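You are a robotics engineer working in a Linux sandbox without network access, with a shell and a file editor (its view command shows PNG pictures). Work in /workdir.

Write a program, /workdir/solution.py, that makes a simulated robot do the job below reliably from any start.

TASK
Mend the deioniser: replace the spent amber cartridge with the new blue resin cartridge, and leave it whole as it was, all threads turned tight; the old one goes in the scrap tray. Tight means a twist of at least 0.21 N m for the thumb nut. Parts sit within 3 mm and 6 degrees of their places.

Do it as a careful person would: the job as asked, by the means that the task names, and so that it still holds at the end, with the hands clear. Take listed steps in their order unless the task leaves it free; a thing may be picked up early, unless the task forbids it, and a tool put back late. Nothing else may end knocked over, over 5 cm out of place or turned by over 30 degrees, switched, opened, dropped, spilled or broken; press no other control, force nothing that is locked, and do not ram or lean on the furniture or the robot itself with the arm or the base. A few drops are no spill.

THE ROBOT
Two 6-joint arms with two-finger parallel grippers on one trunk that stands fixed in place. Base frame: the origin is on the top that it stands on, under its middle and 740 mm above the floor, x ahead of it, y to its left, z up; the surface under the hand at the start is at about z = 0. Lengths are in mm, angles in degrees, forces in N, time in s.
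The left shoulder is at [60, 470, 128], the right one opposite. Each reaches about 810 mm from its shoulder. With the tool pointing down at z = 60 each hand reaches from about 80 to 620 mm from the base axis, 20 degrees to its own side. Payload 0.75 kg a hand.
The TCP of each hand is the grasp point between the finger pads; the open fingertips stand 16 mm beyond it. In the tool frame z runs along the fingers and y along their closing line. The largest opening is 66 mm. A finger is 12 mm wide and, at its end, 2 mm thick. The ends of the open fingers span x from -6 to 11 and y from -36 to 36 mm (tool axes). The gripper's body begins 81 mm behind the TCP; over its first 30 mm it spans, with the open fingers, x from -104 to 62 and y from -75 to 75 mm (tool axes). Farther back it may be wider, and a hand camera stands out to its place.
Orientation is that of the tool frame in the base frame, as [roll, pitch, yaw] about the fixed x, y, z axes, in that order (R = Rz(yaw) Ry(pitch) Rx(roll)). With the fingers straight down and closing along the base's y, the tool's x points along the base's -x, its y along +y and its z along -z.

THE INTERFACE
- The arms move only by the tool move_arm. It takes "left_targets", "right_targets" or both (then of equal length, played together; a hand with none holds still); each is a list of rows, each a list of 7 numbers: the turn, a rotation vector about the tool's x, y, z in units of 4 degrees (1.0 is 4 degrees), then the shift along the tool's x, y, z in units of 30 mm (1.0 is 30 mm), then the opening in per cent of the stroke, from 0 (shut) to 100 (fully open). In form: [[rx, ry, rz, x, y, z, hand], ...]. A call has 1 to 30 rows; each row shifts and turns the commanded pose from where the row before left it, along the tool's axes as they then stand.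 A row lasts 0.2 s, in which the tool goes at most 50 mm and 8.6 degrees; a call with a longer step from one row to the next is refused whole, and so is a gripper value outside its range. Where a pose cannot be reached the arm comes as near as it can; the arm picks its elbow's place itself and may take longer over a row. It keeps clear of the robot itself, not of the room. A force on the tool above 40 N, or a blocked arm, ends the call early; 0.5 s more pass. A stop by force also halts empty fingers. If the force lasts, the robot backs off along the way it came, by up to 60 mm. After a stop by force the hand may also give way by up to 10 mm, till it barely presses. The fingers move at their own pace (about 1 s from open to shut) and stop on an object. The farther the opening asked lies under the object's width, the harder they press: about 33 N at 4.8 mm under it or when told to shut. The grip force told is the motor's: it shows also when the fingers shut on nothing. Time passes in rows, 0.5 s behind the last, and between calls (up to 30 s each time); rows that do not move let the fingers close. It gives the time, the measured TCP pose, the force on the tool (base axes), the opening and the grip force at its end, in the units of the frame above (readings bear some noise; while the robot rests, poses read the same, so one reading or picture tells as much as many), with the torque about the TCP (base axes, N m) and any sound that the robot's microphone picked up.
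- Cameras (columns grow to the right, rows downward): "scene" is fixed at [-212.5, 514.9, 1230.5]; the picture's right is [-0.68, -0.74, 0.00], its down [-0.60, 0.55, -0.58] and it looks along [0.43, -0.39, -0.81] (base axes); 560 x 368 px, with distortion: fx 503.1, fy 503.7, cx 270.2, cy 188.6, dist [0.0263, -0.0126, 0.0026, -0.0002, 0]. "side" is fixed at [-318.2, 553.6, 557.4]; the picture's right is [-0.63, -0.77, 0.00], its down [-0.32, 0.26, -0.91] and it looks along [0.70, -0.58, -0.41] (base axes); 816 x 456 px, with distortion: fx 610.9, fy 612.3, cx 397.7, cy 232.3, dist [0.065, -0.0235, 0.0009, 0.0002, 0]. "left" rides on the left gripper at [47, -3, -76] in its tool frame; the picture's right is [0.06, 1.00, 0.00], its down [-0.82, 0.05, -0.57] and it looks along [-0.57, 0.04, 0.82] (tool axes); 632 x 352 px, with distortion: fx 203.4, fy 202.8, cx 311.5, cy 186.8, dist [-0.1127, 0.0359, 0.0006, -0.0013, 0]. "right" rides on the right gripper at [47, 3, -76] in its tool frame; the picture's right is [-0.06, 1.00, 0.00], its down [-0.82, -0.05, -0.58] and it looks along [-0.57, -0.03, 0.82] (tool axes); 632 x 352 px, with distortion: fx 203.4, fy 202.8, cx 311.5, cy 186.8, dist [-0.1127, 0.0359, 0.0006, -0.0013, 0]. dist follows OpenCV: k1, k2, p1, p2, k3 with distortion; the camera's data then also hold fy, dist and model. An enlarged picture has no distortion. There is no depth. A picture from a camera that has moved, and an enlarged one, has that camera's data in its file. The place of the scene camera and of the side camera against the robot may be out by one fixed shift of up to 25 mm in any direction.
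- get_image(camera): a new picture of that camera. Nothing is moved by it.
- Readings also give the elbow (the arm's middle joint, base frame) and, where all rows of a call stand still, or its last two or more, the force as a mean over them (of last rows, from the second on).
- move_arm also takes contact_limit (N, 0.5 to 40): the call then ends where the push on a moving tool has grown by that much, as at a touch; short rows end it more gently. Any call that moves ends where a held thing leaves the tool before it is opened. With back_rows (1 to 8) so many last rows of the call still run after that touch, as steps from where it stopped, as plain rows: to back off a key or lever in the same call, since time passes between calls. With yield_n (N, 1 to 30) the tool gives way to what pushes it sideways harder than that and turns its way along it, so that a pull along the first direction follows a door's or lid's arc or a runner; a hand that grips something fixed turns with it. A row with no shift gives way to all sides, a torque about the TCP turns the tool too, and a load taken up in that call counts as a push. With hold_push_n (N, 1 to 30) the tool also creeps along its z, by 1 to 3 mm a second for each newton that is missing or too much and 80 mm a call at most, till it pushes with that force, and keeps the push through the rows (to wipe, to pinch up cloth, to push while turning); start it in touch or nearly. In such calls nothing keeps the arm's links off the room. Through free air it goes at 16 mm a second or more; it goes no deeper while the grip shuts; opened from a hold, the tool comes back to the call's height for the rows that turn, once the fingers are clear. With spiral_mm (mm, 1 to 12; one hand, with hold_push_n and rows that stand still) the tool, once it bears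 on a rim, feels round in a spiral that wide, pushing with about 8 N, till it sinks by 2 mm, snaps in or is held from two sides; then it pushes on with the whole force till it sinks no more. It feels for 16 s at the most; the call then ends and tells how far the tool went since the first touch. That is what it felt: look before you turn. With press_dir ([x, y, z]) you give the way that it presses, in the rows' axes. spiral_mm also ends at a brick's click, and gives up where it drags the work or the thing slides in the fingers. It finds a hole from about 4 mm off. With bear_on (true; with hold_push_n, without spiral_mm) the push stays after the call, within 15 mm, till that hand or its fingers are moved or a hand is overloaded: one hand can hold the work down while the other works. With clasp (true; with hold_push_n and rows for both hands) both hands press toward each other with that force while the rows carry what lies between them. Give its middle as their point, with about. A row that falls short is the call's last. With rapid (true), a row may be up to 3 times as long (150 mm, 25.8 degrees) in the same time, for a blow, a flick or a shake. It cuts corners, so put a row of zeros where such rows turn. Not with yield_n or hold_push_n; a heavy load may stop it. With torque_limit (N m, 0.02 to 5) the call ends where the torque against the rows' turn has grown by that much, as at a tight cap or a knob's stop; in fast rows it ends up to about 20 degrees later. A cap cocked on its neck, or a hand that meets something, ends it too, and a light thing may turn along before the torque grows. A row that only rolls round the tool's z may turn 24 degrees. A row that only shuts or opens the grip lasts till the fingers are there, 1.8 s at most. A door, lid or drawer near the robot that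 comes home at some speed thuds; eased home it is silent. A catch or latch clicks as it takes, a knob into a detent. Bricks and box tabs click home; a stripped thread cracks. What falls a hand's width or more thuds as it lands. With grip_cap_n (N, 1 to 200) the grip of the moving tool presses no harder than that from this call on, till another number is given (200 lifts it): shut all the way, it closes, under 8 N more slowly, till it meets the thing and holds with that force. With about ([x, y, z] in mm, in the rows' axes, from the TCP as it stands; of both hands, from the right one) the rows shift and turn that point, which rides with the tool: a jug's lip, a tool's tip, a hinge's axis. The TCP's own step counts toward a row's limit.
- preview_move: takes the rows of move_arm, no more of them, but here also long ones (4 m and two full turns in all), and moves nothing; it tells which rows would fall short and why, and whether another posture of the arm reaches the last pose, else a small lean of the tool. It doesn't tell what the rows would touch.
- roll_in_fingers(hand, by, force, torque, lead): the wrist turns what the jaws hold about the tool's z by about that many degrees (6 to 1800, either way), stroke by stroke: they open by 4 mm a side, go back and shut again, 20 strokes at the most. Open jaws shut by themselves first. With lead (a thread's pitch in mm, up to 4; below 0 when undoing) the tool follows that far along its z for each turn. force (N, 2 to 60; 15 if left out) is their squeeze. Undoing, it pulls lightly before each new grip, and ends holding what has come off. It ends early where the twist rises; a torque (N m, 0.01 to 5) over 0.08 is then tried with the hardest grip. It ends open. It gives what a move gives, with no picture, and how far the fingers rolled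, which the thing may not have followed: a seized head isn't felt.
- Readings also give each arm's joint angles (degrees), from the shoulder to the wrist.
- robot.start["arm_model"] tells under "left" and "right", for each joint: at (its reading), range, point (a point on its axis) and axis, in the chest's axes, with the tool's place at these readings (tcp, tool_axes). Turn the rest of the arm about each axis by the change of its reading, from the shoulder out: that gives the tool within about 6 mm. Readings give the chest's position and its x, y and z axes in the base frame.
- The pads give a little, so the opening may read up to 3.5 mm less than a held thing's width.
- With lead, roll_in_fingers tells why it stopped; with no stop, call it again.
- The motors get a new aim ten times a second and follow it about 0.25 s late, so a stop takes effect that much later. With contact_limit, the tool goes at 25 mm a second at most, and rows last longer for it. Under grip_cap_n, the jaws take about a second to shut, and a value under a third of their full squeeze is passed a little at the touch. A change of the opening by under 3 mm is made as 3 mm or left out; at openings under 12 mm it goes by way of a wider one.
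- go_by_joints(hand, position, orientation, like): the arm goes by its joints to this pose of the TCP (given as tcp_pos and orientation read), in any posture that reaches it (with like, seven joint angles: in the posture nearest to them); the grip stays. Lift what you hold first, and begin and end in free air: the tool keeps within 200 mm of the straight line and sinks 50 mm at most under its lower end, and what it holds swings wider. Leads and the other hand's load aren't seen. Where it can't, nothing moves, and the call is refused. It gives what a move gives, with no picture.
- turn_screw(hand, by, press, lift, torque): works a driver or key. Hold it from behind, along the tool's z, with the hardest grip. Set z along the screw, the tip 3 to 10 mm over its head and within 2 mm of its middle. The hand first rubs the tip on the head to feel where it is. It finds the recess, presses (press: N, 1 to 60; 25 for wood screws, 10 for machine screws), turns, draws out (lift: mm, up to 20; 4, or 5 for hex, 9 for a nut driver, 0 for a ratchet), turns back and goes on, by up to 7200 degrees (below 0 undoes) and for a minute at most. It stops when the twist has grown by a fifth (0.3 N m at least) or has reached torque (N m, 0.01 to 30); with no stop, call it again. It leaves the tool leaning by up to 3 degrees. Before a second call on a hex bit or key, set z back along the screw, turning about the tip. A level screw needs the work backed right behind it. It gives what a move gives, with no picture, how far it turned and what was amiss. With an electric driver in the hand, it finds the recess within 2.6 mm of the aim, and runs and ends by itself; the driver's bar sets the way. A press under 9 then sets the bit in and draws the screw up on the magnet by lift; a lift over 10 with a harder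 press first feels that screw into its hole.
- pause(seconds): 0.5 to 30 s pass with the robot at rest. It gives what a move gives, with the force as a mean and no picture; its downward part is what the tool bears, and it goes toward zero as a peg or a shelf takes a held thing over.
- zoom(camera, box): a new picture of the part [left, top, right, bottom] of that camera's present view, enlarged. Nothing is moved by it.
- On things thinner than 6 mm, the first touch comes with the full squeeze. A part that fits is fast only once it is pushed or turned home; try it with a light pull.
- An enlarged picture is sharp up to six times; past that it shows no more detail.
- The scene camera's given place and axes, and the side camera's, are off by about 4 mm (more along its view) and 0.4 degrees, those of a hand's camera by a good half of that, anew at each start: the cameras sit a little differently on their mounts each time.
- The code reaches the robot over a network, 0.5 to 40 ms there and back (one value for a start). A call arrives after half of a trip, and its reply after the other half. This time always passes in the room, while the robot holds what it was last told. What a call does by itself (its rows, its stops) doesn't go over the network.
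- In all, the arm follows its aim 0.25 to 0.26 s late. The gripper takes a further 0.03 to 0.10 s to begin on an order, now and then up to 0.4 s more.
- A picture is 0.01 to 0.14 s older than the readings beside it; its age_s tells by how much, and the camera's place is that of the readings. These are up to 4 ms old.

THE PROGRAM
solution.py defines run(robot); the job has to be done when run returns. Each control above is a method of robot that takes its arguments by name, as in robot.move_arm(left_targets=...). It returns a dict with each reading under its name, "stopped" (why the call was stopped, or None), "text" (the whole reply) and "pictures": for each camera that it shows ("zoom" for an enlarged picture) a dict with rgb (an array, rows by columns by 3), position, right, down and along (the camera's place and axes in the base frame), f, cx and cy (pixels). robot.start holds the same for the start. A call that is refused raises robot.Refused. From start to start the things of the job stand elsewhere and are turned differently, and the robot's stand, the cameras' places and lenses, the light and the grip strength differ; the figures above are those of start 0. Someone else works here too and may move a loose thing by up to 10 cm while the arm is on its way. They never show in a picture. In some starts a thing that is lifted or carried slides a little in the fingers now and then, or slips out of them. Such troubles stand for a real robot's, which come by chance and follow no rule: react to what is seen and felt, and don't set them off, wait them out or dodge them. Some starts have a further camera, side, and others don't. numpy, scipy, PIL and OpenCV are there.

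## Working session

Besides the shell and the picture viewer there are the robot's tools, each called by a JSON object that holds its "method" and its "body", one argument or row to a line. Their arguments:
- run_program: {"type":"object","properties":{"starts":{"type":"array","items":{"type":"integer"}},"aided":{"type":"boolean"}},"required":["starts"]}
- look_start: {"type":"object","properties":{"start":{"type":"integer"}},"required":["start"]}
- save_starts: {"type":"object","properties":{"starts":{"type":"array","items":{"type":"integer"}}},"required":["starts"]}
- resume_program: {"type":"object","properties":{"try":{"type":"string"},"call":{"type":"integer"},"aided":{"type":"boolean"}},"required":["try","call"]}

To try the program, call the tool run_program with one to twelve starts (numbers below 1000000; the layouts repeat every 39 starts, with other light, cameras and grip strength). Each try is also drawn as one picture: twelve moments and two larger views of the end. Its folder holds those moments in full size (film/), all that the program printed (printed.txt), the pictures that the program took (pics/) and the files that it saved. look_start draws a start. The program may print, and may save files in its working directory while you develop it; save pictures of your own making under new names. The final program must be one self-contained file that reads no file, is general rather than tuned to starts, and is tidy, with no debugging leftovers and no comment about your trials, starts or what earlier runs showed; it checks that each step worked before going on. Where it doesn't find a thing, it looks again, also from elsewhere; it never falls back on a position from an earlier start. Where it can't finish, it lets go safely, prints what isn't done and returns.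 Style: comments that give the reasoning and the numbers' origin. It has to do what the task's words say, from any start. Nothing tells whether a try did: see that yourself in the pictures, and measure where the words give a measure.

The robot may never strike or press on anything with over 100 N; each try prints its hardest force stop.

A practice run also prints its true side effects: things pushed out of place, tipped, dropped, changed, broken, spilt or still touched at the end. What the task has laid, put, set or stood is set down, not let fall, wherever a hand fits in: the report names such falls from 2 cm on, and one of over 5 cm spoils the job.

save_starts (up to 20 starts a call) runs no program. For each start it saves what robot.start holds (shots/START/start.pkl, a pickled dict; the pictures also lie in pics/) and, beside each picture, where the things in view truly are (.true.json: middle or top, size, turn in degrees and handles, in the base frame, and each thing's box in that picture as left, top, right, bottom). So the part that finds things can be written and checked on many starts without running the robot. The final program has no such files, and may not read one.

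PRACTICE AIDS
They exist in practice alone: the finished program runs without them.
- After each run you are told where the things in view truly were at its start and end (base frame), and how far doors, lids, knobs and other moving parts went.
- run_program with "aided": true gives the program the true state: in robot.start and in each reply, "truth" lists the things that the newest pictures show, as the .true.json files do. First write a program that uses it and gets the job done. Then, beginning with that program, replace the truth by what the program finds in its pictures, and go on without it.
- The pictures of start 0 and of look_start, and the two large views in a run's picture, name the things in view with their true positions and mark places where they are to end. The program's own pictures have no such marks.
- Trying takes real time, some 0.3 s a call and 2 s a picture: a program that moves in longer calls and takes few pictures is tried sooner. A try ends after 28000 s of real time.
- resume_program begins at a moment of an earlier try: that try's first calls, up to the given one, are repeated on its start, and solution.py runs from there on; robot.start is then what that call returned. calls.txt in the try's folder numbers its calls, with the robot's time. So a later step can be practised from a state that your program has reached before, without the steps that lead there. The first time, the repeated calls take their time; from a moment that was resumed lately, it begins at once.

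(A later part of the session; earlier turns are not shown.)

```bash
cd /workdir; cat src/b_wfind.py src/c_arm.py
```

```text
# ---------------------------------------------------------------- searching

def level_grid(centre, z, radius, cell):
    steps = cell * np.arange(-int(radius / cell), int(radius / cell) + 1)
    return np.stack(np.meshgrid(steps + centre[0], steps + centre[1], [z], indexing='ij'), -1)[:, :, 0]


def likeness(colours, colour):
    """1 where the colour is the same, falling to 0; brightness counts little, since shade changes it."""
    wanted, level = OPPONENT @ colour, np.maximum(colours[..., 0], .05)
    hue = norm(colours[..., 1:] / level[..., None] - wanted[1:] / wanted[0], axis=-1)
    return np.exp(-(hue / (.07 + .4 * norm(wanted[1:] / wanted[0]))) ** 2 - (np.log(level / wanted[0]) / .55) ** 2)


def patches(view, parts, others, centre, radius, count, floor=None):
    """The best few level poses at which the biggest solid of each part covers a patch of its colour.

    With a map of the floor, places deep in the table's clutter are left out.
    """
    marks = [(max(solids, key=lambda solid: solid[2].prod()), T) for solids, T in parts]
    cell = np.clip(marks[0][0][2][1] / 6, 1.5, 4)
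    span = max(half.max() + norm(apply(T, c)[:2]) for (_, c, half, _), T in marks) + 6 * cell
    yaws = range(0, 180, 5 if marks[0][0][0] == 'box' or marks[1:] else 30 if abs(marks[0][1][2, 2]) < .7 else 180)
    responses = 0
    for solid, T in marks:
        z, colour = apply(T, solid[1])[2], solid[3]
        grid, plan = level_grid(centre, z, radius + span, cell), level_grid((0, 0), z, span, cell)
        uv = view.project(grid)
        colours, seen = view.sample(uv), view.sees(uv)
        if colour is STEEL:  # it mirrors the table's grey, so it is told by edges that run every way
            like, margin = np.sqrt(np.clip(cv2.cornerMinEigenVal(colours[..., 0], 5) / .012, 0, 1)), 3
        else:
            like, margin = likeness(colours, colour), 0
        seen &= like > .1
        if others:
            seen[seen] = cast(others, view.pose[:3, 3], grid[seen])[0] > norm(grid[seen] - view.pose[:3, 3], axis=1) + 3
        like *= seen
        outside = [(distance(plan, [([solid], at(0, 0, 0, yaw) @ T)]) - margin) / cell for yaw in yaws]
        kernels = [(d < 0) / (d < 0).sum() - (abs(d - 1.5) < 1.5) / (abs(d - 1.5) < 1.5).sum() for d in outside]
        responses = responses + np.array([cv2.filter2D(like.astype(np.float32), -1, kernel) for kernel in kernels])
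    response, half_width = responses.max(0), marks[0][0][2][1]
    response[norm(grid[..., :2] - centre, np.inf, -1) > radius] = 0
    if floor:
        response[floor.room(grid) < -10 - 2 * half_width] = 0
    for _ in range(count):
        i, j = np.unravel_index(response.argmax(), response.shape)
        if response[i, j] < .05:
            return
        yield at(*grid[i, j, :2], 0, yaws[responses[:, i, j].argmax()])
        response[norm(grid - grid[i, j], axis=-1) < 2 * half_width] = 0


def scan(view, solids, T, others, reach):
    """T shifted level, by up to reach mm, to where most of the edges meet their step in colour."""
    P, _, across, step, either = part_edges(view, [(solids, T)], others)
    if not len(P):
        return T
    pixel = view.zoom * norm(T[:3, 3] - view.pose[:3, 3]) / view.f[0]
    shifts = level_grid((0, 0), 0, reach, max(.7, pixel / 2)).reshape(-1, 1, 3)
    change = np.subtract(*(view.sample(view.project(P + shifts + side * pixel * across)) for side in (.7, -.7)))
    slope = np.where(either, norm(change, axis=2), (change * unit(step)).sum(2))
    return at(*shifts[np.clip(slope, 0, .1).sum(1).argmax(), 0]) @ T


class Floor:
    """A map of the table around the arm: how far each spot is from anything that is not known."""
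    CENTRE, RADIUS, CELL = (300, 210), 460, 4

    def __init__(self, views, known):
        self.grid = level_grid(self.CENTRE, 0, self.RADIUS, self.CELL)
        self.bare = distance(self.grid + [0, 0, 10], known) < 20
        self.add(views)

    def add(self, views):
        for view in views:
            level, eye, uv = np.maximum(view.image[..., 0], .05), view.pose[:3, 3], view.project(self.grid)
            slope = np.hypot(*np.gradient(cv2.GaussianBlur(np.log(level), (0, 0), .8)))
            plain = (slope < .022) & (norm(view.image[..., 1:], axis=-1) < .1 * level) & (level > .5)  # shadows are soft
            plain = cv2.remap(plain.astype(np.float32), uv.astype(np.float32), None, cv2.INTER_LINEAR) > .5
            plain &= view.sees(uv) & (norm((self.grid - eye)[..., :2], axis=-1) < .9 * eye[2])  # a flat view blurs too much
            # Plain faces of things are small; only a stretch that is plain 44 mm across counts as table.
            disc = cv2.getStructuringElement(cv2.MORPH_ELLIPSE, (11, 11))
            self.bare |= cv2.morphologyEx(plain.astype(np.uint8), cv2.MORPH_OPEN, disc) > 0
        _, labels, stats, _ = cv2.connectedComponentsWithStats(self.bare.astype(np.uint8))
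        bare = (self.bare & (stats[labels, cv2.CC_STAT_AREA] * self.CELL ** 2 > 100 ** 2)).astype(np.uint8)
        self.field = self.CELL * (cv2.distanceTransform(bare, cv2.DIST_L2, 3) - cv2.distanceTransform(1 - bare, cv2.DIST_L2, 3))

    def room(self, points):
        """The distance from what is not known, below 0 over it."""
        i = np.clip(np.round((points[..., :2] - self.grid[0, 0, :2]) / self.CELL).astype(int), 0, len(self.grid) - 1)
        return self.field[i[..., 0], i[..., 1]]
# ---------------------------------------------------------------- the arm

JOINTS = [0, 1, 3, 4, 5, 6]  # the third of the seven readings is no joint
PADS = np.array([0, 0, 12.])  # where the pads take a small part, in tool axes
ROLL = 160  # the wrist rolls 175 degrees either way; the rest is left for its offset and for corrections
# What the filter estimates, with its spread at the start: the offsets of the six joints, the sag of
# three, the table's height and slope, the tool's offset, a rest that is good only near one pose, and
# x, y and yaw of the deioniser.
UNKNOWN = np.r_[np.radians([.5, .6, .6, 2.5, 2.5, 2.5, .3, .3, .3]), 1.5, np.radians([.2, .2]),
                .5, .5, 1, np.radians([.3] * 3), .4, .4, .4, np.radians([.12] * 3), 1, 1, .01]
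LOCAL, DEVICE = slice(18, 24), slice(24, 27)
# A joint stops short of its aim by its friction; this much the stopping place varies from move to move.
SCATTER = np.radians([.09, .15, .17, .1, .13, .11])


class Arm:
    """The left arm: its true pose from readings and pictures, and moves that allow for sag and friction."""

    def __init__(self, robot):
        self.robot = robot
        model, chest = robot.start['arm_model']['left'], np.array(robot.start['chest position'])
        self.axes = unit(np.array(model['axis'], float)[JOINTS])
        self.points = np.array(model['point'])[JOINTS] + chest
        self.zero, self.limits = np.radians(model['at'])[JOINTS], np.radians(model['range'])[JOINTS]
        self.tool = frame(Rotation.from_matrix(np.transpose(model['tool_axes'])).as_matrix(), model['tcp'] + chest)
        self.shoulder = self.points[1]
        self.state, self.cov, self.origin = np.zeros(len(UNKNOWN)), np.diag(UNKNOWN ** 2), np.eye(4)
        self.mount, self.whole, self.opening = np.eye(4), None, 66
        # Per joint: how its sag differs from the usual one, and its friction as a multiple of the usual one.
        self.habit = np.tile([0., 1], (6, 1))
        self.habit_cov = np.tile(np.diag([np.radians(.3), .25]) ** 2, (6, 1, 1))
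        self.read = None
        self.take(robot.start)
        self.command = self.read

    # -- where it is

    def take(self, reply):
        read = frame(Rotation.from_euler('xyz', reply['left_orientation'], degrees=True).as_matrix(), reply['left_tcp_pos'])
        if self.read is not None:  # what was learnt about one pose fades with the way from it
            moved = gap(read, self.read)
            keep = np.exp(-norm(moved[:3]) / 150 - norm(moved[3:]) / 1.5)
            self.state[LOCAL] *= keep
            self.cov[LOCAL] *= keep
            self.cov[:, LOCAL] *= keep
            self.cov[LOCAL, LOCAL] += np.diag(UNKNOWN[LOCAL] ** 2) * (1 - keep ** 2)
            self.habit_cov[:, 0, 0] += np.radians(norm(moved[:3]) / 800 + norm(moved[3:]) / 12) ** 2 + 1e-7
        self.read, self.reply = read, reply
        self.q = self.solve(read, np.radians(reply['left_joint angles'])[JOINTS], lambda q: self.chain(q)[0])
        self.width, self.torque = reply['left_grip_width'], reply['left_wrist_torque'][2]
        self.push = reply.get('left_mean force', reply['left_wrist_force'])[2]

    def chain(self, q):
        """Tool pose and Jacobian as the robot reckons them."""
        G, axes, points = np.eye(4), [], []
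        for axis, point, angle in zip(self.axes, self.points, q - self.zero):
            axes.append(G[:3, :3] @ axis)
            points.append(apply(G, point))
            R = rotation(axis * angle)
            G = G @ frame(R, point - R @ point)
        T = G @ self.tool
        return T, np.c_[np.cross(axes, T[:3, 3] - np.array(points)), axes].T

    def true(self, q=None, state=None):
        """The tool's true pose at the readings q."""
        q, x = self.q if q is None else q, self.state if state is None else state
        offsets = x[:6].copy()
        offsets[[1, 2, 4]] += x[6:9] * (self.chain(q)[1][2, [1, 2, 4]] + [300, 250, 0]) / 300  # sag goes with the lever
        table = twist(np.r_[0, 0, x[9:12], 0], np.array([280., 200, 0]))
        return nudge(table @ self.chain(q + offsets)[0] @ twist(x[12:18], np.zeros(3)), x[LOCAL])

    def solve(self, T, q, pose):
        for _ in range(30):
            step = solve(self.chain(q)[1], gap(T, pose(q)))
            q = q + step * min(1, .3 / (abs(step).max() + 1e-9))
            if abs(step).max() < 5e-5:
                return q
        raise Trouble('a place is out of reach')

    def aim(self, T, near=None):
        """The readings at which the tool truly is at T."""
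        return self.solve(T, self.q if near is None else near, self.true)

    def bearing(self, p):
        return np.degrees(np.arctan2(p[1] - self.shoulder[1], p[0] - self.shoulder[0]))

    def radius(self, p):
        return norm(np.asarray(p)[..., :2] - self.shoulder[:2], axis=-1)

    def headroom(self, T):
        """How much higher than T the hand can go.

        The wrist lies 201 mm behind the TCP; the arm is 606 mm long up to it and needs some bend.
        """
        wrist = apply(T, [0, 0, -201])
        return np.sqrt(max(598 ** 2 - self.radius(wrist) ** 2, 0)) + self.shoulder[2] - wrist[2]

    def reaches(self, T):
        """Whether T is neither too far nor too near, and within the wrist's ranges.

        The wrist bends by 126 degrees at most. It has to stay bent downwards: straight, it would flip over.
        """
        wrist = apply(T, [0, 0, -201]) - self.shoulder
        rise = np.arctan2(wrist[2], norm(wrist[:2])) - np.arccos(min(1, norm(wrist) / 606))
        x, y = unit(wrist[:2])
        forearm = np.array([x * np.cos(rise), y * np.cos(rise), np.sin(rise)])
        hinge = np.cross(forearm, T[:3, 2])
        return (self.headroom(T) > 0 and norm(wrist[:2]) > 125 and forearm @ T[:3, 2] > np.cos(np.radians(120))
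                and hinge @ [-y, x, 0] > .15 and unit(hinge) @ T[:3, 1] > np.cos(np.radians(ROLL)))

    # -- calibration by pictures

    def anchor(self, T):
        """Start the estimate of the deioniser's place afresh at T."""
        self.origin = T
        self.state[DEVICE] = self.cov[DEVICE] = self.cov[:, DEVICE] = 0
        self.cov = self.loosened(15, 5)

    def loosened(self, shift, degrees):
        """The covariance if the deioniser may have moved by so much."""
        cov = self.cov.copy()
        cov[DEVICE, DEVICE] += np.diag([shift, shift, np.radians(degrees)]) ** 2
        return cov

    def device(self, state=None):
        x, y, yaw = (self.state if state is None else state)[DEVICE]
        return nudge(self.origin, np.array([x, y, 0, 0, 0, yaw]))

    def picture(self, around=None):
        """A view of the hand camera, enlarged about a point in tool axes if one is given."""
        if around is None:
            view = self.whole = View(self.robot.get_image(camera='left')['pictures']['left'])
        else:
            half = np.array([115, 65])
            self.whole.pose = self.whole.local
            corner = np.clip(self.whole.project(np.array(around, float)) - half, 0, self.whole.size - 2 * half)
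            reply = self.robot.zoom(camera='left', box=[int(v) for v in np.r_[corner, corner + 2 * half]])
            view = View(reply['pictures']['zoom'], self.whole.grey)
            view.zoom = view.f[0] / self.whole.f[0]
        view.pose = view.local = self.mount @ inv(self.read) @ view.pose
        view.q, view.width = self.q, self.width
        return view

    def look(self, close=None, whole=True):
        """Views in the base frame: the whole picture, and an enlarged one about the point close."""
        views = [self.picture()] if whole else []
        if close is not None:
            views.append(self.picture(apply(inv(self.true()), close)))
        for view in views:
            view.pose = view.local
            view.hide_fingers(self.width)
        return self.placed(views)

    def placed(self, views):
        for view in views:
            view.pose = self.true(view.q) @ view.local
        return views

    def calibrate_camera(self):
        """The camera sits up to 5 mm off its place on the hand; the fingertips show by how much."""
        views = []
        for opening in (30, 66):
            self.grip(opening)
            views += [self.picture(), self.picture([0, 0, 0])]
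        for view in views:
            view.pose = view.local
        fit = Fit(views, finger_edges, views[0].local[:3, 3], spread([2.5] * 3, [.3] * 3), (14, 9, 5, 3, 2, 2))
        if fit.score > .5:
            self.mount = inv(fit.motion) @ self.mount
        return fit.score > .5

    def sight(self, views, parts, others, reaches, pushed=None):
        """Fit the deioniser, given as parts in its own frame, to views taken at one pose.

        With pushed, a shift on the table, it is taken to have moved by about that much.
        """
        q, start, cov = views[0].q, self.state.copy(), self.cov
        if pushed is not None:
            start[DEVICE], cov = start[DEVICE] + [*pushed, 0], self.loosened(5, 2)
        tool, thing = self.true(q), self.device(start)

        def apparent(state):
            motion = tool @ inv(self.true(q, state)) @ self.device(state) @ inv(thing)
            return gap(motion @ tool, tool)
        H = np.transpose([apparent(start + 1e-3 * step) / (1e-3 * step.max()) for step in np.diag(UNKNOWN)])
        prior = H @ cov @ H.T
        fit = fit_parts(self.placed(views), [(solids, thing @ T) for solids, T in parts], others, tool[:3, 3], prior, reaches)
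        gain = cov @ H.T @ inv(prior)  # a Kalman step shares the fit out between the deioniser's place and the arm's errors
        cov = cov - gain @ (prior - fit.cov) @ gain.T
        fit.estimate = start + gain @ fit.step, (cov + cov.T) / 2
        return fit

    # -- moving

    def usual(self, q):
        """Each joint's usual sag and friction, as lags behind its aim; the shoulder's grow with the reach."""
        r = self.radius(self.chain(q)[0][:3, 3])
        return np.radians([[0, .9 - .0037 * r, 0, .15, 0, 0], [.3, max(.3, .0016 * r), .42, .18, .15, .3]]).T

    def sag(self, q):
        return self.usual(q)[:, 0] + self.habit[:, 0]

    def friction(self, q):
        return self.usual(q)[:, 1] * self.habit[:, 1]

    def play(self, poses, openings=None, **options):
        """Command poses, one a row. The robot takes shifts to 0.1 mm, so the same rounding is kept here."""
        rows, trail = [], [self.command]
        for T, opening in zip(poses, openings or [self.opening] * len(poses)):
            step = inv(trail[-1]) @ T
            turn, shift = np.round(np.degrees(rotvec(step[:3, :3])), 2), np.round(step[:3, 3], 1)
            rows.append([*turn / 4, *shift / 30, opening / .66])
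            trail.append(trail[-1] @ frame(rotation(np.radians(turn)), shift))
        self.take(self.robot.move_arm(left_targets=np.clip(rows, -100, 100).tolist(), **options))
        self.command, self.opening = trail[-1], opening
        stopped = self.reply['stopped'] or 'out of reach' in self.reply['text'] and 'a place is out of reach'
        if stopped:  # the command then lies on the rows' line, as far along as the tool got
            way = [nudge(a, gap(b, a) * t) for a, b in zip(trail, trail[1:]) for t in np.linspace(0, 1, 25)]
            self.command = min(way, key=lambda T: norm(gap(T, self.read) * [1, 1, 1, 100, 100, 100]))
            self.habit_cov[:, 0, 0] += np.radians(.5) ** 2
        return stopped

    def send(self, aims, free=True, ways=None):
        """Command joint aims. After a move through free air, learn from the joints that moved in ways."""
        poses = []
        for T in [self.chain(aim)[0] for aim in aims]:
            last = poses[-1] if poses else self.command
            step = gap(T, last)
            n = int(max(norm(step[:3]) / 48, np.degrees(norm(step[3:])) / 8.4)) + 1  # a row's limits
            poses += [nudge(last, step * (i + 1) / n) for i in range(n)]
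        for i in range(0, len(poses), 30):
            stopped = self.play(poses[i:i + 30])
            if stopped:
                raise Trouble(stopped)
        if free and ways is not None:
            usual = self.usual(self.q)
            for j in np.flatnonzero(ways):
                h, P = np.array([1, ways[j] * usual[j, 1]]), self.habit_cov[j]
                gain = P @ h / (h @ P @ h + SCATTER[j] ** 2)
                self.habit[j] += gain * (aims[-1][j] - self.q[j] - usual[j, 0] - h @ self.habit[j])
                self.habit_cov[j] = P - np.outer(gain, h @ P)

    def follow(self, path, free=True):
        """Go along true poses; each joint is aimed ahead by its sag and, the way it moves, its friction."""
        joints = [self.q]
        for T in path:
            joints.append(self.aim(T, joints[-1]))
        last, joints = joints[-1], np.clip(joints, self.limits[:, 0] + .03, self.limits[:, 1] - .03)
        if (joints[-1] != last).any():
            raise Trouble('a place is out of reach')
        ways = np.sign(np.diff(joints, axis=0)) * (np.ptp(joints, axis=0) > np.radians(.15))
        aims = [q + self.sag(q) + way * self.friction(q) for q, way in zip(joints[1:], ways)]
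        steady = (joints[-1] - joints[max(0, len(joints) - 5)]) * ways[-1] > np.radians(.6)
        self.send(aims, free, ways[-1] * steady)

    def glide(self, T, step=12, free=True):
        """Go straight to T in rows of step mm."""
        start = self.true()
        way = gap(T, start)
        n = int(max(norm(way[:3]) / step, np.degrees(norm(way[3:])) / 6)) + 1
        self.follow([nudge(start, way * (i + 1) / n) for i in range(n)], free)

    def settle(self, T, point, tolerance, yaw_degrees, tries, tilt_degrees=.9):
        """Bring a point of the tool within tolerance of where T has it; needs 8 mm of room to the sides.

        A stuck joint cannot creep, it jumps by 0.3 degrees or so. So those joints that can best mend the
        error back off upwards and come again, while the others are left stuck where they are.
        """
        scale = 1 / np.r_[tolerance, tolerance, 2, np.radians([tilt_degrees, tilt_degrees, yaw_degrees])]
        for _ in range(tries):
            now, J = self.true(), self.chain(self.q)[1]
            error = scale * np.r_[apply(T, point) - apply(now, point), gap(T, now)[3:]]
            if max(norm(error[:2]), abs(error[2]), norm(error[3:5]), abs(error[5])) < 1:
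                return True
            A = scale[:, None] * np.r_[J[:3] + np.cross(J[3:].T, now[:3, :3] @ point).T, J[3:]]

            def plan(chosen):
                step = np.linalg.lstsq(A * chosen, error, rcond=None)[0] * chosen
                return ((error - A @ step) ** 2).sum() + .6 * ((A * SCATTER * chosen) ** 2).sum(), step, chosen
            _, step, chosen = min((plan(np.array(c)) for c in itertools.product((0, 1), repeat=6) if any(c)), key=lambda p: p[0])
            aim, friction = self.q + step + self.sag(self.q), self.friction(self.q) * chosen
            back = (np.radians(.6) + 2 * friction) * chosen
            self.send([aim - back, aim - back, aim + (friction - back) / 2, aim + friction], ways=chosen)
        return False

    def above(self, T, depth):
        """The pose from which a plunge by depth ends at T."""
        q = self.aim(T)
        q[1] += depth / self.chain(q)[1][2, 1]
        return self.true(q)

    def plunge(self, depth, clear=3, force=7):
        """Go down by depth (up, if below 0) or till something holds with about that force; tells how far.

        Only the shoulder turns. It is about as high as the work, so the way is nearly vertical, and the
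        other joints stay stuck and add no error. Its spring gives 0.35 degrees per N m. The first clear
        mm go in one step.
        """
        q, start, way = self.q, self.true()[2, 3], np.sign(depth)
        lever, friction = -self.chain(q)[1][2, 1], self.friction(q)[1]
        aim = q + self.sag(q)
        aim[1] += way * (friction + min(abs(depth), clear) / lever)
        for _ in range(40):
            self.send([aim, aim])
            gone = way * (start - self.true()[2, 3])
            behind = way * (aim[1] - self.q[1] - self.sag(q)[1]) - friction
            if (gone > abs(depth) - .7 or way * self.push > force + 3
                    or behind > friction / 2 + np.radians(.35e-3 * force * lever)):
                break
            aim[1] += way * np.clip(abs(depth) - gone, 1.5, 2.5) / lever
        return gone

    def roll(self, degrees, dz=0, step=24, **options):
        """Turn about the fingers' axis, clockwise seen from above, and go dz along it."""
        n = int(abs(degrees) / step) + 1
        return self.play([self.command @ at(0, 0, dz * (i + 1) / n, degrees * (i + 1) / n) for i in range(n)], **options)

    def clear_other_hand(self):
        """Move the right hand out to its own side, level, if it is near the left one's work."""
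        start = self.robot.start
        way = np.array([0, -400 - start['right_tcp_pos'][1], 0])
        if way[1] < -50:
            n = int(norm(way) / 30) + 1
            shift = Rotation.from_euler('xyz', start['right_orientation'], degrees=True).inv().apply(way) / n / 30
            self.take(self.robot.move_arm(right_targets=[[0, 0, 0, *shift, 100]] * n))

    def relax(self):
        """Aim each joint where it stands, so that the tool neither presses nor springs when it lets go."""
        self.send([self.q + self.sag(self.q)])

    def grip(self, opening, force=None):
        options = {} if force is None else {'grip_cap_n': force}
        self.play([self.command] * 3, [opening] * 3, **options)
        self.habit_cov[1:3, 0, 0] += np.radians(.15) ** 2  # the load may change
```

```bash
cd /workdir; cat src/d_bench.py
```

```text
# ---------------------------------------------------------------- the bench

# The underside of the gripper's body and the same 30 mm farther back, from the data sheet, and the wrist.
# The body has its full width only along the fingers' rail, and is 60 mm wide at its ends.
BODY = np.array([(x, y * np.interp(x, [-104, -40, 35, 62], [30, 75, 75, 30]), z)
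                 for x in np.linspace(-104, 62, 12) for y in np.linspace(-1, 1, 11) for z in (-81, -111)
                 if z == -81 or x in (-104, 62) or abs(y) == 1]
                + list(itertools.product((-50, 50), (-50, 0, 50), (-145, -175, -205))))
# Standpoints (x, y, yaw, lean) at z = 300, over all that stands on the table. The first list shows the
# table ahead, from two places, since a cartridge seen from straight above hides its colour. The second
# is for looking again; it adds the rest of what the arm can reach.
SURVEY = ([(230, 340, -15, -15), (230, 340, -15, 12), (250, 120, 10, 12), (250, 120, 10, -15)],
          [(420, 440, 30, 15), (240, 560, -90, 0), (180, 140, -120, 0), (0, 140, 0, 0), (300, 200, -20, 25)])


def fingers(opening):
    corners = [(piece + [0, opening / 2, 0]) * [1, side, 1] for piece in FINGER for side in (-1, 1)]
    return np.concatenate([(P[:, None] * t + P * (1 - t))[np.triu_indices(len(P))] for P in corners for t in (.3, .7)])


def tips(T):
    """The height of the lowest point of the fingertips, which touch down 18.4 mm beyond the TCP."""
    return apply(T, [(8.6, 0, 18.4), (-1.2, 0, 18.4)])[:, 2].min()


def rim(name, step=12):
    """Points on a part's edges, in its own frame."""
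    return np.concatenate([outline(solid, solid[1], step)[0] for solid in shape(name)])


def extent(name, T):
    """The heights of a part's lowest and highest point."""
    z = apply(T, rim(name, 3))[:, 2]
    return z.min(), z.max()


def middle(name, T):
    return apply(T, [0, 0, height(name) / 2])


def laid(name, T):
    """The pose in which a part turned like T comes to rest on the table, with its middle over the origin."""
    T = levelled(T)
    return at(*-middle(name, T)[:2], -extent(name, T)[0]) @ T


class Bench:
    """What is where, kept up to date by looking, and the ways between."""

    def __init__(self, robot):
        self.arm = Arm(robot)
        self.mounted = {name: T for name, T in HOME.items() if name != 'blue'}  # in the frame of the base
        self.loose = {}  # in the robot's frame
        self.held, self.hold = None, None  # a name, and its pose in the tool frame
        self.floor, self.seal_rides, self.missing = None, False, None

    def pose(self, name):
        if name == self.held:
            return self.arm.true() @ self.hold
        return self.loose[name] if name in self.loose else self.arm.device() @ self.mounted[name]

    def solids(self, name):
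        return shape(name) + SEAL_ON_CARTRIDGE * (name == 'blue' and self.seal_rides)

    def parts(self, *without):
        return [(self.solids(name), self.pose(name)) for name in [*self.mounted, *self.loose, self.held] if name not in (None, *without)]

    # -- finding

    def survey(self):
        """Find the deioniser, the new cartridge and the tray, calibrate the arm and map the free table."""
        arm, views = self.arm, []
        arm.clear_other_hand()
        if not (arm.calibrate_camera() or arm.calibrate_camera()):
            raise Trouble('the hand camera does not show the fingertips')
        for standpoints in SURVEY:
            for x, y, yaw, lean in standpoints:
                self.travel(hand_pose([x, y, 300], yaw, lean))
                views += arm.look()
            fixed = [View(arm.robot.get_image(camera=name)['pictures'][name])
                     for name in ('scene', 'side') if name in arm.robot.start['pictures']]
            if not self.calibrate(self.search('base', views + fixed, Floor.CENTRE, Floor.RADIUS), views):
                continue
            for name in ('blue', 'tray'):
                found = (self.search(name, arm.placed(views), Floor.CENTRE, Floor.RADIUS)
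                         or self.search(name, fixed, Floor.CENTRE, Floor.RADIUS))
                if found:
                    self.loose[name] = found[0]
            if len(self.loose) == 2:
                self.floor = Floor(views, self.parts())
                return
        raise Trouble('the deioniser, the blue cartridge and the tray were not all found')

    def marks(self):
        """The parts by whose colours the deioniser is told from above."""
        names = ('head', 'nut 1', 'nut 2') if 'head' in self.mounted else ('seal 1', 'seal 2')
        return [(shape(name), self.mounted[name]) for name in names if name in self.mounted]

    def assembly(self):
        return [(self.solids(name), T) for name, T in self.mounted.items()]

    def search(self, name, views, centre, radius, rests=(np.eye(4),), least=.5):
        """Poses, the likeliest first, at which a patch of colour and the edges both show a thing in one of rests."""
        whole = name == 'base'
        others, floor = ([], None) if whole else (self.parts(name), self.floor)
        prior = spread([10, 10, 8], [2, 2, 5]) if whole else spread([10, 10, 1], [.5, .5, 10])
        found = []
        for view, rest in itertools.product(views, rests):
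            parts = self.assembly() if whole else [(self.solids(name), rest)]
            for place in patches(view, self.marks() if whole else parts, others, centre, radius, 1 if whole else 2 if view.zoom > 1 else 4, floor):
                if kind(name) in ('blue', 'amber') and rest[2, 2] > .7:  # the colour shows on the wall that faces the camera
                    place = at(*(place[:2, 3] + 12 * unit(place[:2, 3] - view.pose[:2, 3])))
                if not (whole or self.borne(name, place @ rest)):
                    continue
                for turn in range(0, 360, 180 if whole else 30 if abs(rest[2, 2]) < .7 else 360):
                    T = place @ at(0, 0, 0, turn)
                    if view.zoom > 1:  # a small part's rims lie close together, and a fit would take one for another
                        T = scan(view, self.solids(name), T @ rest, others, 9) @ inv(rest)
                    fit = fit_parts([view], [(solids, T @ P) for solids, P in parts], others, T[:3, 3], prior, (10, 6, 4, 3))
                    T = at(*(fit.motion @ T)[:2, 3], 0, heading(fit.motion @ T)) @ rest
                    if fit.score > least and fit.count > 12 and (whole or self.borne(name, T)):
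                        found.append((fit.count * fit.score, T))
        return [T for _, T in sorted(found, key=lambda item: -item[0])]

    def borne(self, name, T):
        """Whether a part at T is outside of the others, with the table or one of them under it."""
        others, point, low = self.parts(name), middle(name, T), extent(name, T)[0]
        return distance(point, others) > 2 and (low < 5 or distance(np.r_[point[:2], low - 6], others) < 3)

    def calibrate(self, places, views):
        """Look at the deioniser from both sides; its known shape shows how the hand truly stands."""
        arm = self.arm
        for place in places[:3]:
            arm.anchor(place)
            seen = 0
            for side in (90, -90, 45, -135):
                T = self.viewpoint(apply(arm.device(), [0, 0, 100]), 160, heading(arm.device()) + side)
                self.travel(T)
                views += arm.look()
                seen += self.sight(views[-1:], (16, 10, 6, 3, 3)) if seen else self.regain(views[-1:])
                if seen == 2:
                    return True
        return False

    def viewpoint(self, target, far, yaw):
        """A reachable pose near that yaw, with target in the camera's clear strip, far mm beyond the TCP."""
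        def pose(turn, lean):
            # The strip's middle is 11 degrees off the fingers' axis; a held part hides that, but not what is beside it.
            x, y = np.array([.12, .55] if self.held else [.2, 0]) * (far + 76)
            return hand_pose(target, yaw + turn, lean) @ at(x - 47, y, -far)
        options = sorted(itertools.product(range(-180, 180, 20), (12, 0, -12, 24)), key=lambda o: abs(o[0]) + 2 * abs(o[1] - 12))
        for T in itertools.starmap(pose, options):
            if self.reaches(T) and self.clearance(T) > 15:
                return T
        raise Trouble('there is no place to look from')

    def sight(self, views, reaches=(7, 4, 2, 2)):
        """Bring the arm's calibration and the deioniser's place up to date, if the views show it about as expected.

        It stands free, and turning a nut can drag it. So unless the fit is a clear one, places around are tried too.
        """
        arm, parts, others = self.arm, self.assembly(), self.parts(*self.mounted)
        best = arm.sight(views, parts, others, reaches)
        if best.score < .72:
            fit = max((arm.sight(views, parts, others, (12, 7, 4, 2, 2), pushed) for pushed in itertools.product((0, -6, 6), repeat=2)),
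                      key=lambda fit: fit.score * fit.count)
            if fit.score * fit.count > 1.15 * best.score * best.count:
                best = fit
        if best.score > .55 and best.count > 60:
            arm.state, arm.cov = best.estimate
            arm.placed(views)
            return True
        return False

    def regain(self, views):
        """Find the deioniser afresh, near where it was thought to be."""
        before = self.arm.device()
        for T in self.search('base', views[:1], before[:2, 3], 130):
            self.arm.anchor(T)
            if self.sight(views, (16, 10, 6, 3, 3)):
                return True
        self.arm.anchor(before)
        return False

    def examine(self, name, views, shift, degrees, reaches=(9, 6, 4, 2, 2), farther=()):
        """The pose at which the views show a part, given how far it may be from the expected one; or None.

        Unless the first fit is a clear one, the fit is also started from the poses farther.
        """
        shift = np.maximum(shift, [0, 0, 1.5 * (name == 'head')])  # it is so big in the picture that its width tells its height
        prior, others = spread(shift, degrees, self.arm.true() if name == self.held else np.eye(4)), self.parts(name)
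        best, merit = None, 0
        for i, T in enumerate([self.pose(name), *farther]):
            fit = fit_parts(views, [(self.solids(name), T)], others, middle(name, T), prior, reaches, .25)
            score = min(fit.score, fit.least + .1) if name in ('head', 'tray') and name in self.loose else fit.score
            if score > .5 and fit.count > 12 and score * fit.count > merit:
                best, merit = fit.motion @ T, score * fit.count * 1.1  # a later one has to be clearly better
                if i == 0 and score > .62:
                    break
        return best

    # -- getting about

    def clearance(self, T, opening=66, ignore=()):
        """How far the hand at T, with what it holds, is from the things on the table."""
        points = [BODY, fingers(opening)] + ([apply(self.hold, rim(self.held))] if self.held else [])
        points = apply(T, np.concatenate(points))
        column = [can(65, 0, 180, BLACK, *self.arm.shoulder[:2])], np.eye(4)  # what the arm itself stands on
        nearest = distance(points, self.parts(self.held, *ignore) + [column]).min()
        if self.floor:  # what is not known is taken to rise like the instruction board: by 1.9 to 1, up to 240
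            high = points[(points[:, 2] > 60) | (np.arange(len(points)) < len(BODY))]
            nearest = min(nearest, np.maximum(self.floor.room(high) + high[:, 2] / 1.9, high[:, 2] - 240).min())
        return nearest

    def posture(self, T):
        """Place, tilt and the wrist's roll of a hand pose. Ways run straight in these, so never past the roll's end."""
        tilt = unit(np.cross([0, 0, -1], T[:3, 2])) * np.arccos(min(1, -T[2, 2]))
        return np.r_[T[:3, 3], tilt, wrap(heading(frame(rotation(-tilt)) @ T) - self.arm.bearing(T[:3, 3]))]

    def reaches(self, T):
        return self.arm.reaches(T) and abs(self.posture(T)[6]) < ROLL

    def posed(self, posture, z):
        """The hand's pose with that posture at the height z, or as high as the arm reaches there."""
        T = nudge(hand_pose([*posture[:2], z], posture[6] + self.arm.bearing(posture)), np.r_[0, 0, 0, posture[3:6]])
        return raised(T, min(0, self.arm.headroom(T)))

    def lowest(self, posture, least):
        """The height, from least upwards, at which the hand clears everything by 20 mm, or else by as much as it can."""
        rooms = []
        for z in least + np.arange(0, 300, 15):
            T = self.posed(posture, z)
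            room = self.clearance(T, self.arm.width) if self.floor else 20
            if self.held:
                room = min(room, extent(self.held, T @ self.hold)[0] + 5)
            if room >= 20:
                return z
            rooms.append((room, -z))
        if max(rooms)[0] < 3:
            raise Trouble('there is no free way for the hand')
        return -max(rooms)[1]

    def travel(self, T):
        """Go to T over what is in the way. A part is carried low, so that it has not far to fall."""
        arm = self.arm
        a, b = self.posture(arm.true()), self.posture(T)
        d, nearest = b - a, min(180, arm.radius(a), arm.radius(b))  # keep off the arm's own foot
        stations = np.linspace(a, b, int(max(norm(d[:2]) / 30, np.degrees(norm(d[3:6])) / 5, abs(d[6]) / 7)) + 2)
        for c in stations[1:-1]:
            c[:2] = arm.shoulder[:2] + (c[:2] - arm.shoulder[:2]) * max(1, nearest / arm.radius(c))
            c[2] = self.lowest(c, (min if self.held else max)(a[2], b[2]))
        z = stations[:, 2]
        z[:] = np.minimum(np.maximum.accumulate(z), np.maximum.accumulate(z[::-1])[::-1])  # no dips on the way
        path = []
        for p, q in zip(stations, stations[1:]):  # up before a step across, down after it
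            levels = np.linspace(p[2], q[2], int(abs(q[2] - p[2]) / 30 + 1.95))
            path += [self.posed(p, z) for z in levels[1:]] + [self.posed(q, q[2])] if q[2] > p[2] else [self.posed(q, z) for z in levels]
        arm.follow(path)
```

```bash
cd /workdir; cat src/e_job.py
```

```text
# ---------------------------------------------------------------- handling

# How each part is handled. above: the TCP's height over its underside, so that the fingertips hold its
# widest band and stay off what it stands on. along: where it lies along the tool's x; the pads' tips are
# centred at 3.7, but a nut has to be on the roll axis. way: how far it goes down its rod or spigot, or
# into its cup. aim: about half of the play that it has there.
Grip = namedtuple('Grip', 'above along width opening force way aim')
GRIPS = {'nut': Grip(21.5, 0, 30, 52, 20, 11, .6), 'sleeve': Grip(20.3, 3.5, 19.6, 38, 15, 21, .7),
         'seal': Grip(19, 3.7, 27, 36, 18, 14, .4), 'head': Grip(21, 2, 41.6, 62, 40, 37, .6),
         'amber': Grip(62, 2, 40, 56, 25, 10, .8), 'blue': Grip(62, 2, 40, 60, 25, 10, .8)}
# What a part touches in the deioniser; the fingers cannot keep away from these.
NEIGHBOURS = {'nut': ('sleeve 1', 'sleeve 2', 'head'), 'sleeve': ('head', 'base'), 'seal': ('amber', 'blue'),
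              'head': ('amber', 'blue', 'seal'), 'amber': (), 'blue': ('base',)}
# The tilts at which a fallen part can come to rest and look different.
TILTS = {'nut': (0, 90, 180), 'sleeve': (0, 90), 'seal': (0, 90), 'amber': (0, 90), 'blue': (0, 90)}
# The heights at which it can do so: on the table, on the base and on the head.
LEVELS = 0, 22, 113
# A part is tipped by a quarter turn from this lean of the hand to 90 degrees less. At both, the lowest
# corner of the gripper's body is about as high as the TCP.
TIPPING = 52


def rests(name, levels=(0,)):
    return [raised(laid(name, pitch(tilt)), level) for tilt in TILTS.get(kind(name), [0]) for level in levels]


def grip_of(name):
    return GRIPS[kind(name)]


def usual_hold(name, lean=0):
    return inv(hand_pose([0, 0, grip_of(name).above], 0, lean) @ at(-grip_of(name).along, 0))


def by_faces(hold):
    """Whether a part's axis lies along the closing line."""
    return abs(hold[1, 2]) > .7


def slant(hold):
    """The hand's lean at which a part in that hold is upright."""
    return np.degrees(np.arctan2(-hold[0, 2], -hold[2, 2]))


def tool_poses(name, T, hold):
    """The hand's poses that have a part at T with that hold, over the turns that leave a standing part alike."""
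    turns = [0] if abs(T[2, 2]) < .7 else [0, 180] if name == 'head' else range(0, 360, 15)
    return [T @ at(0, 0, 0, turn) @ inv(hold) for turn in turns]


def pinches(name, T, leans, turns):
    """Hand poses on the thickest piece of a part that lies anyhow, with the fingertips 2 mm or more off the ground."""
    _, centre, half, _ = max(shape(name), key=lambda solid: solid[2].prod())
    yaw = heading(T) if abs(T[2, 2]) > .7 else np.degrees(np.arctan2(-T[1, 2], -T[0, 2]))
    poses = []
    for lean, turn in itertools.product(leans, turns):
        P = hand_pose(apply(T, centre), yaw + turn, lean) @ at(-3.7, 0, -12 if half[0] < 19 else -4)
        poses.append(raised(P, max(0, 2 + extent(name, T)[0] - tips(P))))
    return poses


def grasps(name, T, lean):
    """The grasps that give the usual hold on an upright part, or else those from which it can be tipped towards upright."""
    if T[2, 2] > .7:
        return tool_poses(name, T, usual_hold(name, lean))
    return pinches(name, T, [TIPPING], range(0, 360, 30) if T[2, 2] < -.7 else [0])


def other_grasps(name, T):
    """Grasps that will do to get a part out of a corner; a thin one on its rim can be taken by its faces too."""
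    step = 180 if name == 'head' else 15 if abs(T[2, 2]) > .7 else 90 if height(name) < 20 else 180
    return pinches(name, T, (0, 15, -15, 30, -30, 45), range(0, 360, step))


class Handler(Bench):
    """Picking parts up and setting them down."""

    def room(self, name, T, lift, ignore=()):
        """The clearance, up to 25, of the hand at T, open 4 mm a side round a part; -inf if it cannot get there and lift."""
        if not (self.reaches(T) and self.reaches(raised(T, lift))):
            return -np.inf
        return min(self.clearance(T, grip_of(name).width + 8, (name, *ignore)), 25)

    def choose(self, name, poses, lift, roll=None, ignore=()):
        """Of the poses, the one nearest to roll; without it, the one with most room and little leaning and rolling."""
        now = self.posture(self.arm.true())[6]

        def merit(T):
            room, posture = self.room(name, T, lift, ignore), self.posture(T)
            if roll is not None and room > -np.inf:
                return -abs(posture[6] - roll)
            return room - 15 * norm(posture[3:6]) - abs(posture[6] - now) / 100
        T = max(poses, key=merit)
        if merit(T) == -np.inf:
            raise Trouble(f'the {name} is out of reach')
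        return T

    # -- keeping track

    def note(self, name, T):
        if name in self.mounted:
            self.mounted[name] = inv(self.arm.device()) @ T
        else:
            self.loose[name] = T

    def locate(self, name, views=None):
        """Look at a part from where the hand is and note its place; False if it is not about where it was."""
        T = self.pose(name)
        views = views or self.arm.look(None if name == 'tray' else middle(name, T))
        if name in self.loose:
            around = [at(x, y) @ T for x, y in itertools.product((0, -11, 11), repeat=2) if x or y]
            around += [T @ at(x, 0) for x in (-12, 12, -24, 24) if name == 'head']
            T = self.examine(name, views, [5, 5, .5], [.3, .3, 4], farther=around)
        else:  # it can be off its place by its play alone
            T = self.examine(name, views, [1, 1, .3], [.2, .2, .5], (4, 2, 2)) if self.sight(views) else None
        if T is not None:
            self.note(name, levelled(T))
        return T is not None

    def perched(self, name, views=None):
        """Look whether a part is on its rod or spigot or in its cup, at whatever height, and note where."""
        views = views or self.arm.look(middle(name, self.arm.device() @ HOME[name]))
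        self.mounted[name] = HOME[name]
        if not self.sight(views):
            return False
        higher = [raised(self.pose(name), dz) for dz in range(6, grip_of(name).way, 6)]
        T = self.examine(name, views, [1, 1, 3], [2, 2, 1], farther=higher)
        if T is not None:
            self.note(name, T)
        return T is not None

    def seek_base(self):
        """Find the deioniser again. The picture is wide enough for all of it if it lies across."""
        arm = self.arm
        for side in (90, -90, 45):
            self.travel(self.viewpoint(apply(arm.device(), [0, 0, 100]), 160, heading(arm.device()) + side))
            views = arm.look()
            if self.sight(views) or self.regain(views):
                return True
        return False

    def seek(self, name):
        """A part is not where it was: look on its place if it was there, then around, then all over the table."""
        self.missing = name
        self.look_for(name)
        self.missing = None

    def look_for(self, name):
        arm, before = self.arm, self.pose(name)
        centre = before[:3, 3] * [1, 1, 0]
        if name in self.mounted:
            seen = self.seek_base()
            for side in (90, -90) * seen:
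                self.travel(self.viewpoint(middle(name, self.pose(name)), 70, heading(arm.device()) + side))
                if self.perched(name):
                    return
            was = self.mounted.pop(name)
            if not (seen or self.seek_base()):  # without a big part it looks too different
                self.mounted[name] = was
                raise Trouble('the deioniser was not found again')
        self.loose[name] = before = at(*centre, heading(before))
        around = [self.viewpoint(centre, 230, arm.bearing(centre) + turn) for turn in (0, 120, -120)]
        refuted = []
        for standpoint in around + [hand_pose([x, y, 300], yaw, lean) for x, y, yaw, lean in SURVEY[0] + SURVEY[1]]:
            self.travel(standpoint)
            for T in self.sightings(name):
                if all(norm(middle(name, T) - place) > 20 for place in refuted):
                    self.loose[name] = T
                    if name == 'tray' or self.identify(name):
                        if name == 'head' and self.pose(name)[:3, 0] @ before[:3, 0] < 0:  # its ends look alike
                            self.loose[name] = self.pose(name) @ at(0, 0, 0, 180)
                        return
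                    self.loose[name] = before
                    refuted.append(middle(name, T))
        raise Trouble(f'the {name} was not found again')

    def sightings(self, name):
        """Poses at which a part seems to lie, seen from afar; patches that may be a small one are enlarged."""
        arm = self.arm
        views = arm.look()
        self.floor.add(views)
        eye, centre = views[0].pose[:3, 3], arm.device()[:2, 3]
        if name in ('tray', 'head'):
            return self.search(name, views, eye[:2], eye[2], rests(name))[:1]
        for level, (around, radius) in zip(LEVELS, [(eye[:2], eye[2]), (centre, 130), (centre, 130)]):
            for place in patches(views[0], [(shape(name), at(0, 0, level))], self.parts(name), around, radius, 2, self.floor):
                point = middle(name, raised(place, level))
                if self.borne(name, raised(place, level)):
                    found = self.search(name, arm.look(point, False), point[:2], 20 + height(name) / 2, rests(name, [level]), .6)
                    if found:
                        return found[:1]
        return []

    def identify(self, name):
        """Look from near by whether a part is where a far look suggests, and how it lies.

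        A likeness in print or on another thing is at another height, so it shifts between the two views.
        The head has to lie across the picture, or one of its ends may be hidden.
        """
        arm, T, long = self.arm, self.pose(name), name == 'head'
        place = middle(name, T)
        yaw = arm.bearing(place) + long * wrap(2 * (heading(T) + 90 - arm.bearing(place))) / 2
        try:
            self.travel(self.viewpoint(place, 160 if long else 90 + height(name) / 2, yaw))
        except Trouble:
            return False
        views, shift = arm.look(None if long else place)[-1:], 120 if long else 8 + grip_of(name).width / 2
        found = self.search(name, views, place[:2], shift + 15, rests(name, [extent(name, T)[0]]), .5 if long else .6)
        if found:
            self.loose[name] = found[0]
        return bool(found) and norm(middle(name, found[0]) - place) < shift

    # -- taking

    def approach(self, name, lean=0, roll=None):
        """Bring the open fingers down beside a part."""
        arm, grip = self.arm, grip_of(name)
        for _ in range(5):
            before = self.pose(name)
            low, top = extent(name, before)
            top = min(top, low + SHOULDER_OF_CARTRIDGE) + 4  # the fingers come down from 4 mm over its full width
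            poses, ignore = grasps(name, before, lean), NEIGHBOURS[kind(name)] * (name in self.mounted)
            lift = top - tips(poses[0]) + 6
            if name == 'head':  # the wrist must be able to put it back the same way round
                poses = [T for T in poses if self.reaches(raised(arm.device() @ HOME[name] @ inv(before) @ T, 55))] or poses
            if (lean or name in self.loose) and max(self.room(name, T, lift, ignore) for T in poses) < 6:
                poses += other_grasps(name, before)
            grasp = self.choose(name, poses, lift, roll, ignore)
            room = self.room(name, grasp, lift, ignore)
            if room < -3:  # the hand is reckoned a little too big
                raise Trouble(f'there is no room for the hand at the {name}')
            depth = top - tips(grasp)
            over = raised(grasp @ at(0, 0, -25), depth)
            over = raised(over, min(0, arm.headroom(over)))
            self.travel(over)
            arm.grip(min(grip.opening, grip.width + 8 + 2 * max(room, 0)))
            if not self.locate(name):
                self.seek(name)
                continue
            grasp = levelled(self.pose(name)) @ inv(levelled(before)) @ grasp
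            start = arm.above(grasp, depth)
            arm.glide(start)
            arm.settle(start, PADS, .8 if kind(name) in ('nut', 'seal') else 1.3, 1.5, 6)
            way = arm.true()[2, 3] - grasp[2, 3]
            short = depth / 3 if name in self.loose else 2.5  # beside a fallen part, a finger may meet something else
            if arm.plunge(way, way - 1.5, 4) > way - short:
                arm.relax()
                return
            arm.glide(over)
        raise Trouble(f'the fingers do not get round the {name}')

    def holding(self, name):
        width = height(name) if by_faces(inv(self.arm.true()) @ self.pose(name)) else grip_of(name).width
        return abs(self.arm.width - width + 1) < 3  # the pads give about 1 mm

    def close_on(self, name, force):
        self.arm.grip(0, force)
        self.arm.relax()
        if not self.holding(name):
            raise Trouble(f'the {name} is not between the fingers')

    def take(self, name, hold):
        """Note a part as held, where the shut fingers must have it."""
        self.held, self.hold = name, at(0, -middle(name, hold)[1]) @ hold
        self.mounted.pop(name, None)
        self.loose.pop(name, None)

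    def lift(self, name, lean):
        arm, grip = self.arm, grip_of(name)
        self.approach(name, lean)
        # A seal that no spigot keeps round is squashed by 0.35 mm per N.
        self.close_on(name, 2 if name == 'seal' and self.pose(name)[2, 3] < 40 else grip.force)
        way = grip.way + 10 if name in self.mounted else 20
        self.take(name, inv(arm.true()) @ self.pose(name))
        # One picture cannot tell a shift across from a shift down. Now the height is known, so it shows the first.
        T = self.examine(name, arm.look(middle(name, self.pose(name)), name == 'head'), [1.5, .4, .3], [.5, .5, 1], (5, 3, 2, 2))
        if T is not None:
            self.hold = inv(arm.true()) @ T
        arm.glide(raised(arm.true(), way), 4, free=False)
        self.check_hold()

    def pick(self, name, lean=0):
        """Get the usual hold on a part. One that lies askew or in a corner goes by way of free table."""
        for _ in range(6):
            if self.held != name:
                self.lift(name, lean)
            if abs(slant(self.hold) - lean) < (6 if name == 'seal' else 10) and not by_faces(self.hold):
                return
            self.park(lean)
        raise Trouble(f'the {name} does not come upright')

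    def check_hold(self, views=None):
        """See how far the part has slid and swung between the fingers; False if the pictures do not tell."""
        name, T = self.held, self.pose(self.held)
        if not self.holding(name):
            raise Trouble(f'the {name} slipped out')
        views = views or self.arm.look(middle(name, T), name == 'head')
        slid = [raised(T, -dz) for dz in (4, 8, 12, 17, 22, 28, -5) if dz < height(name)]
        T = self.examine(name, views, [.15, .3, 3], [.7, 1.5, 1], farther=slid)
        if T is None:
            T = self.examine(name, views, [2, .4, 3], [.7, 8, 1], farther=slid)
        if T is not None:
            self.hold = inv(self.arm.true()) @ T
        return T is not None

    # -- setting down

    def let_go(self, name):
        arm = self.arm
        arm.relax()
        arm.grip(grip_of(name).opening)
        self.held = None
        arm.glide(raised(arm.true(), min(min(height(name), 40) + 20, arm.headroom(arm.true()))), 8)

    def spot(self, name, hold, lean=0, keep=()):
        """A pose on free table, as upright as the hold allows, at which a part can be left and taken again.

        It is near the part's home and the middle of the arm's reach, and clear of the parts keep.
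        """
        arm, others = self.arm, self.parts(self.held) + list(keep)
        leans = [0] if by_faces(hold) else wrap(slant(hold) + np.array([0, 90, -90, 180]))
        down = next(a for a in leans if TIPPING - 100 < a < TIPPING + 8)
        rest = laid(name, hand_pose([0, 0, 0], 0, down) @ hold)
        cells = self.floor.grid[::3, ::3].reshape(-1, 3)
        cells = cells[(abs(arm.radius(cells) - 345) < 140) & (self.floor.room(cells) > 16)]
        ends = [(x, 0, 8) for x in np.linspace(-95, 95, 7)] if name == 'head' else [(0, 0, 8)]
        # A short way counts for most; then comes room from the table's clutter, into which a part could roll.
        merit = (np.minimum(self.floor.room(cells), 120) / 8 - abs(arm.radius(cells) - 320) / 15
                 - norm(cells - (arm.device() @ HOME[name])[:3, 3] * [1, 1, 0], axis=1) / 8)
        rated = []
        for yaw in range(0, 180, 15 if name == 'head' else 180):
            points = cells[:, None] + apply(at(0, 0, 0, yaw), ends)
            room = np.minimum(self.floor.room(points), distance(points, others) - 15).min(1)
            rated += [(min(r, 45) + m, at(*p, yaw)) for r, m, p in zip(room, merit, cells) if r > (30 if height(name) > 40 else 16)]
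        best, most = None, 6
        for _, place in sorted(rated, key=lambda item: -item[0])[::len(rated) // 120 + 1]:
            for turn in range(0, 360, 180 if name == 'head' else 45):
                T = place @ at(0, 0, 0, turn) @ rest
                room = self.room(name, T @ inv(hold), 20)
                if room > most:
                    again = max(self.room(name, P, 40) for P in grasps(name, T, lean)[::1 if name == 'head' else 3])
                    # Tipping is a gain even if the part has to be moved once more before the next one.
                    room = min(room, max(again, 6 + room / 10) if down < TIPPING - 85 else again)
                if room > 18:
                    return T
                if room > most:
                    best, most = T, room
        if best is None:
            raise Trouble(f'there is no free place for the {name}')
        return best

    def set_down(self, T, lift=20):
        """Set the held part down at T."""
        arm, name = self.arm, self.held
        goal = self.choose(name, tool_poses(name, T, self.hold), lift)
        self.travel(raised(goal, lift))
        sure = self.check_hold()
        goal = raised(goal, extent(name, T)[0] - extent(name, goal @ self.hold)[0])
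        if sure:
            arm.glide(arm.above(goal, 8))
        arm.plunge(arm.true()[2, 3] - goal[2, 3] + 6, 7, 4)
        self.loose[name] = at(*middle(name, self.pose(name))[:2], extent(name, T)[0]) @ laid(name, self.pose(name))
        self.let_go(name)

    def park(self, lean=0):
        """Set the held part on free table; the small ones leave room for the head."""
        keep = []
        if 'head' in self.mounted and 'amber' in self.mounted:
            keep.append((shape('head'), self.spot('head', usual_hold('head'))))
        self.set_down(self.spot(self.held, self.hold, lean, keep))
```

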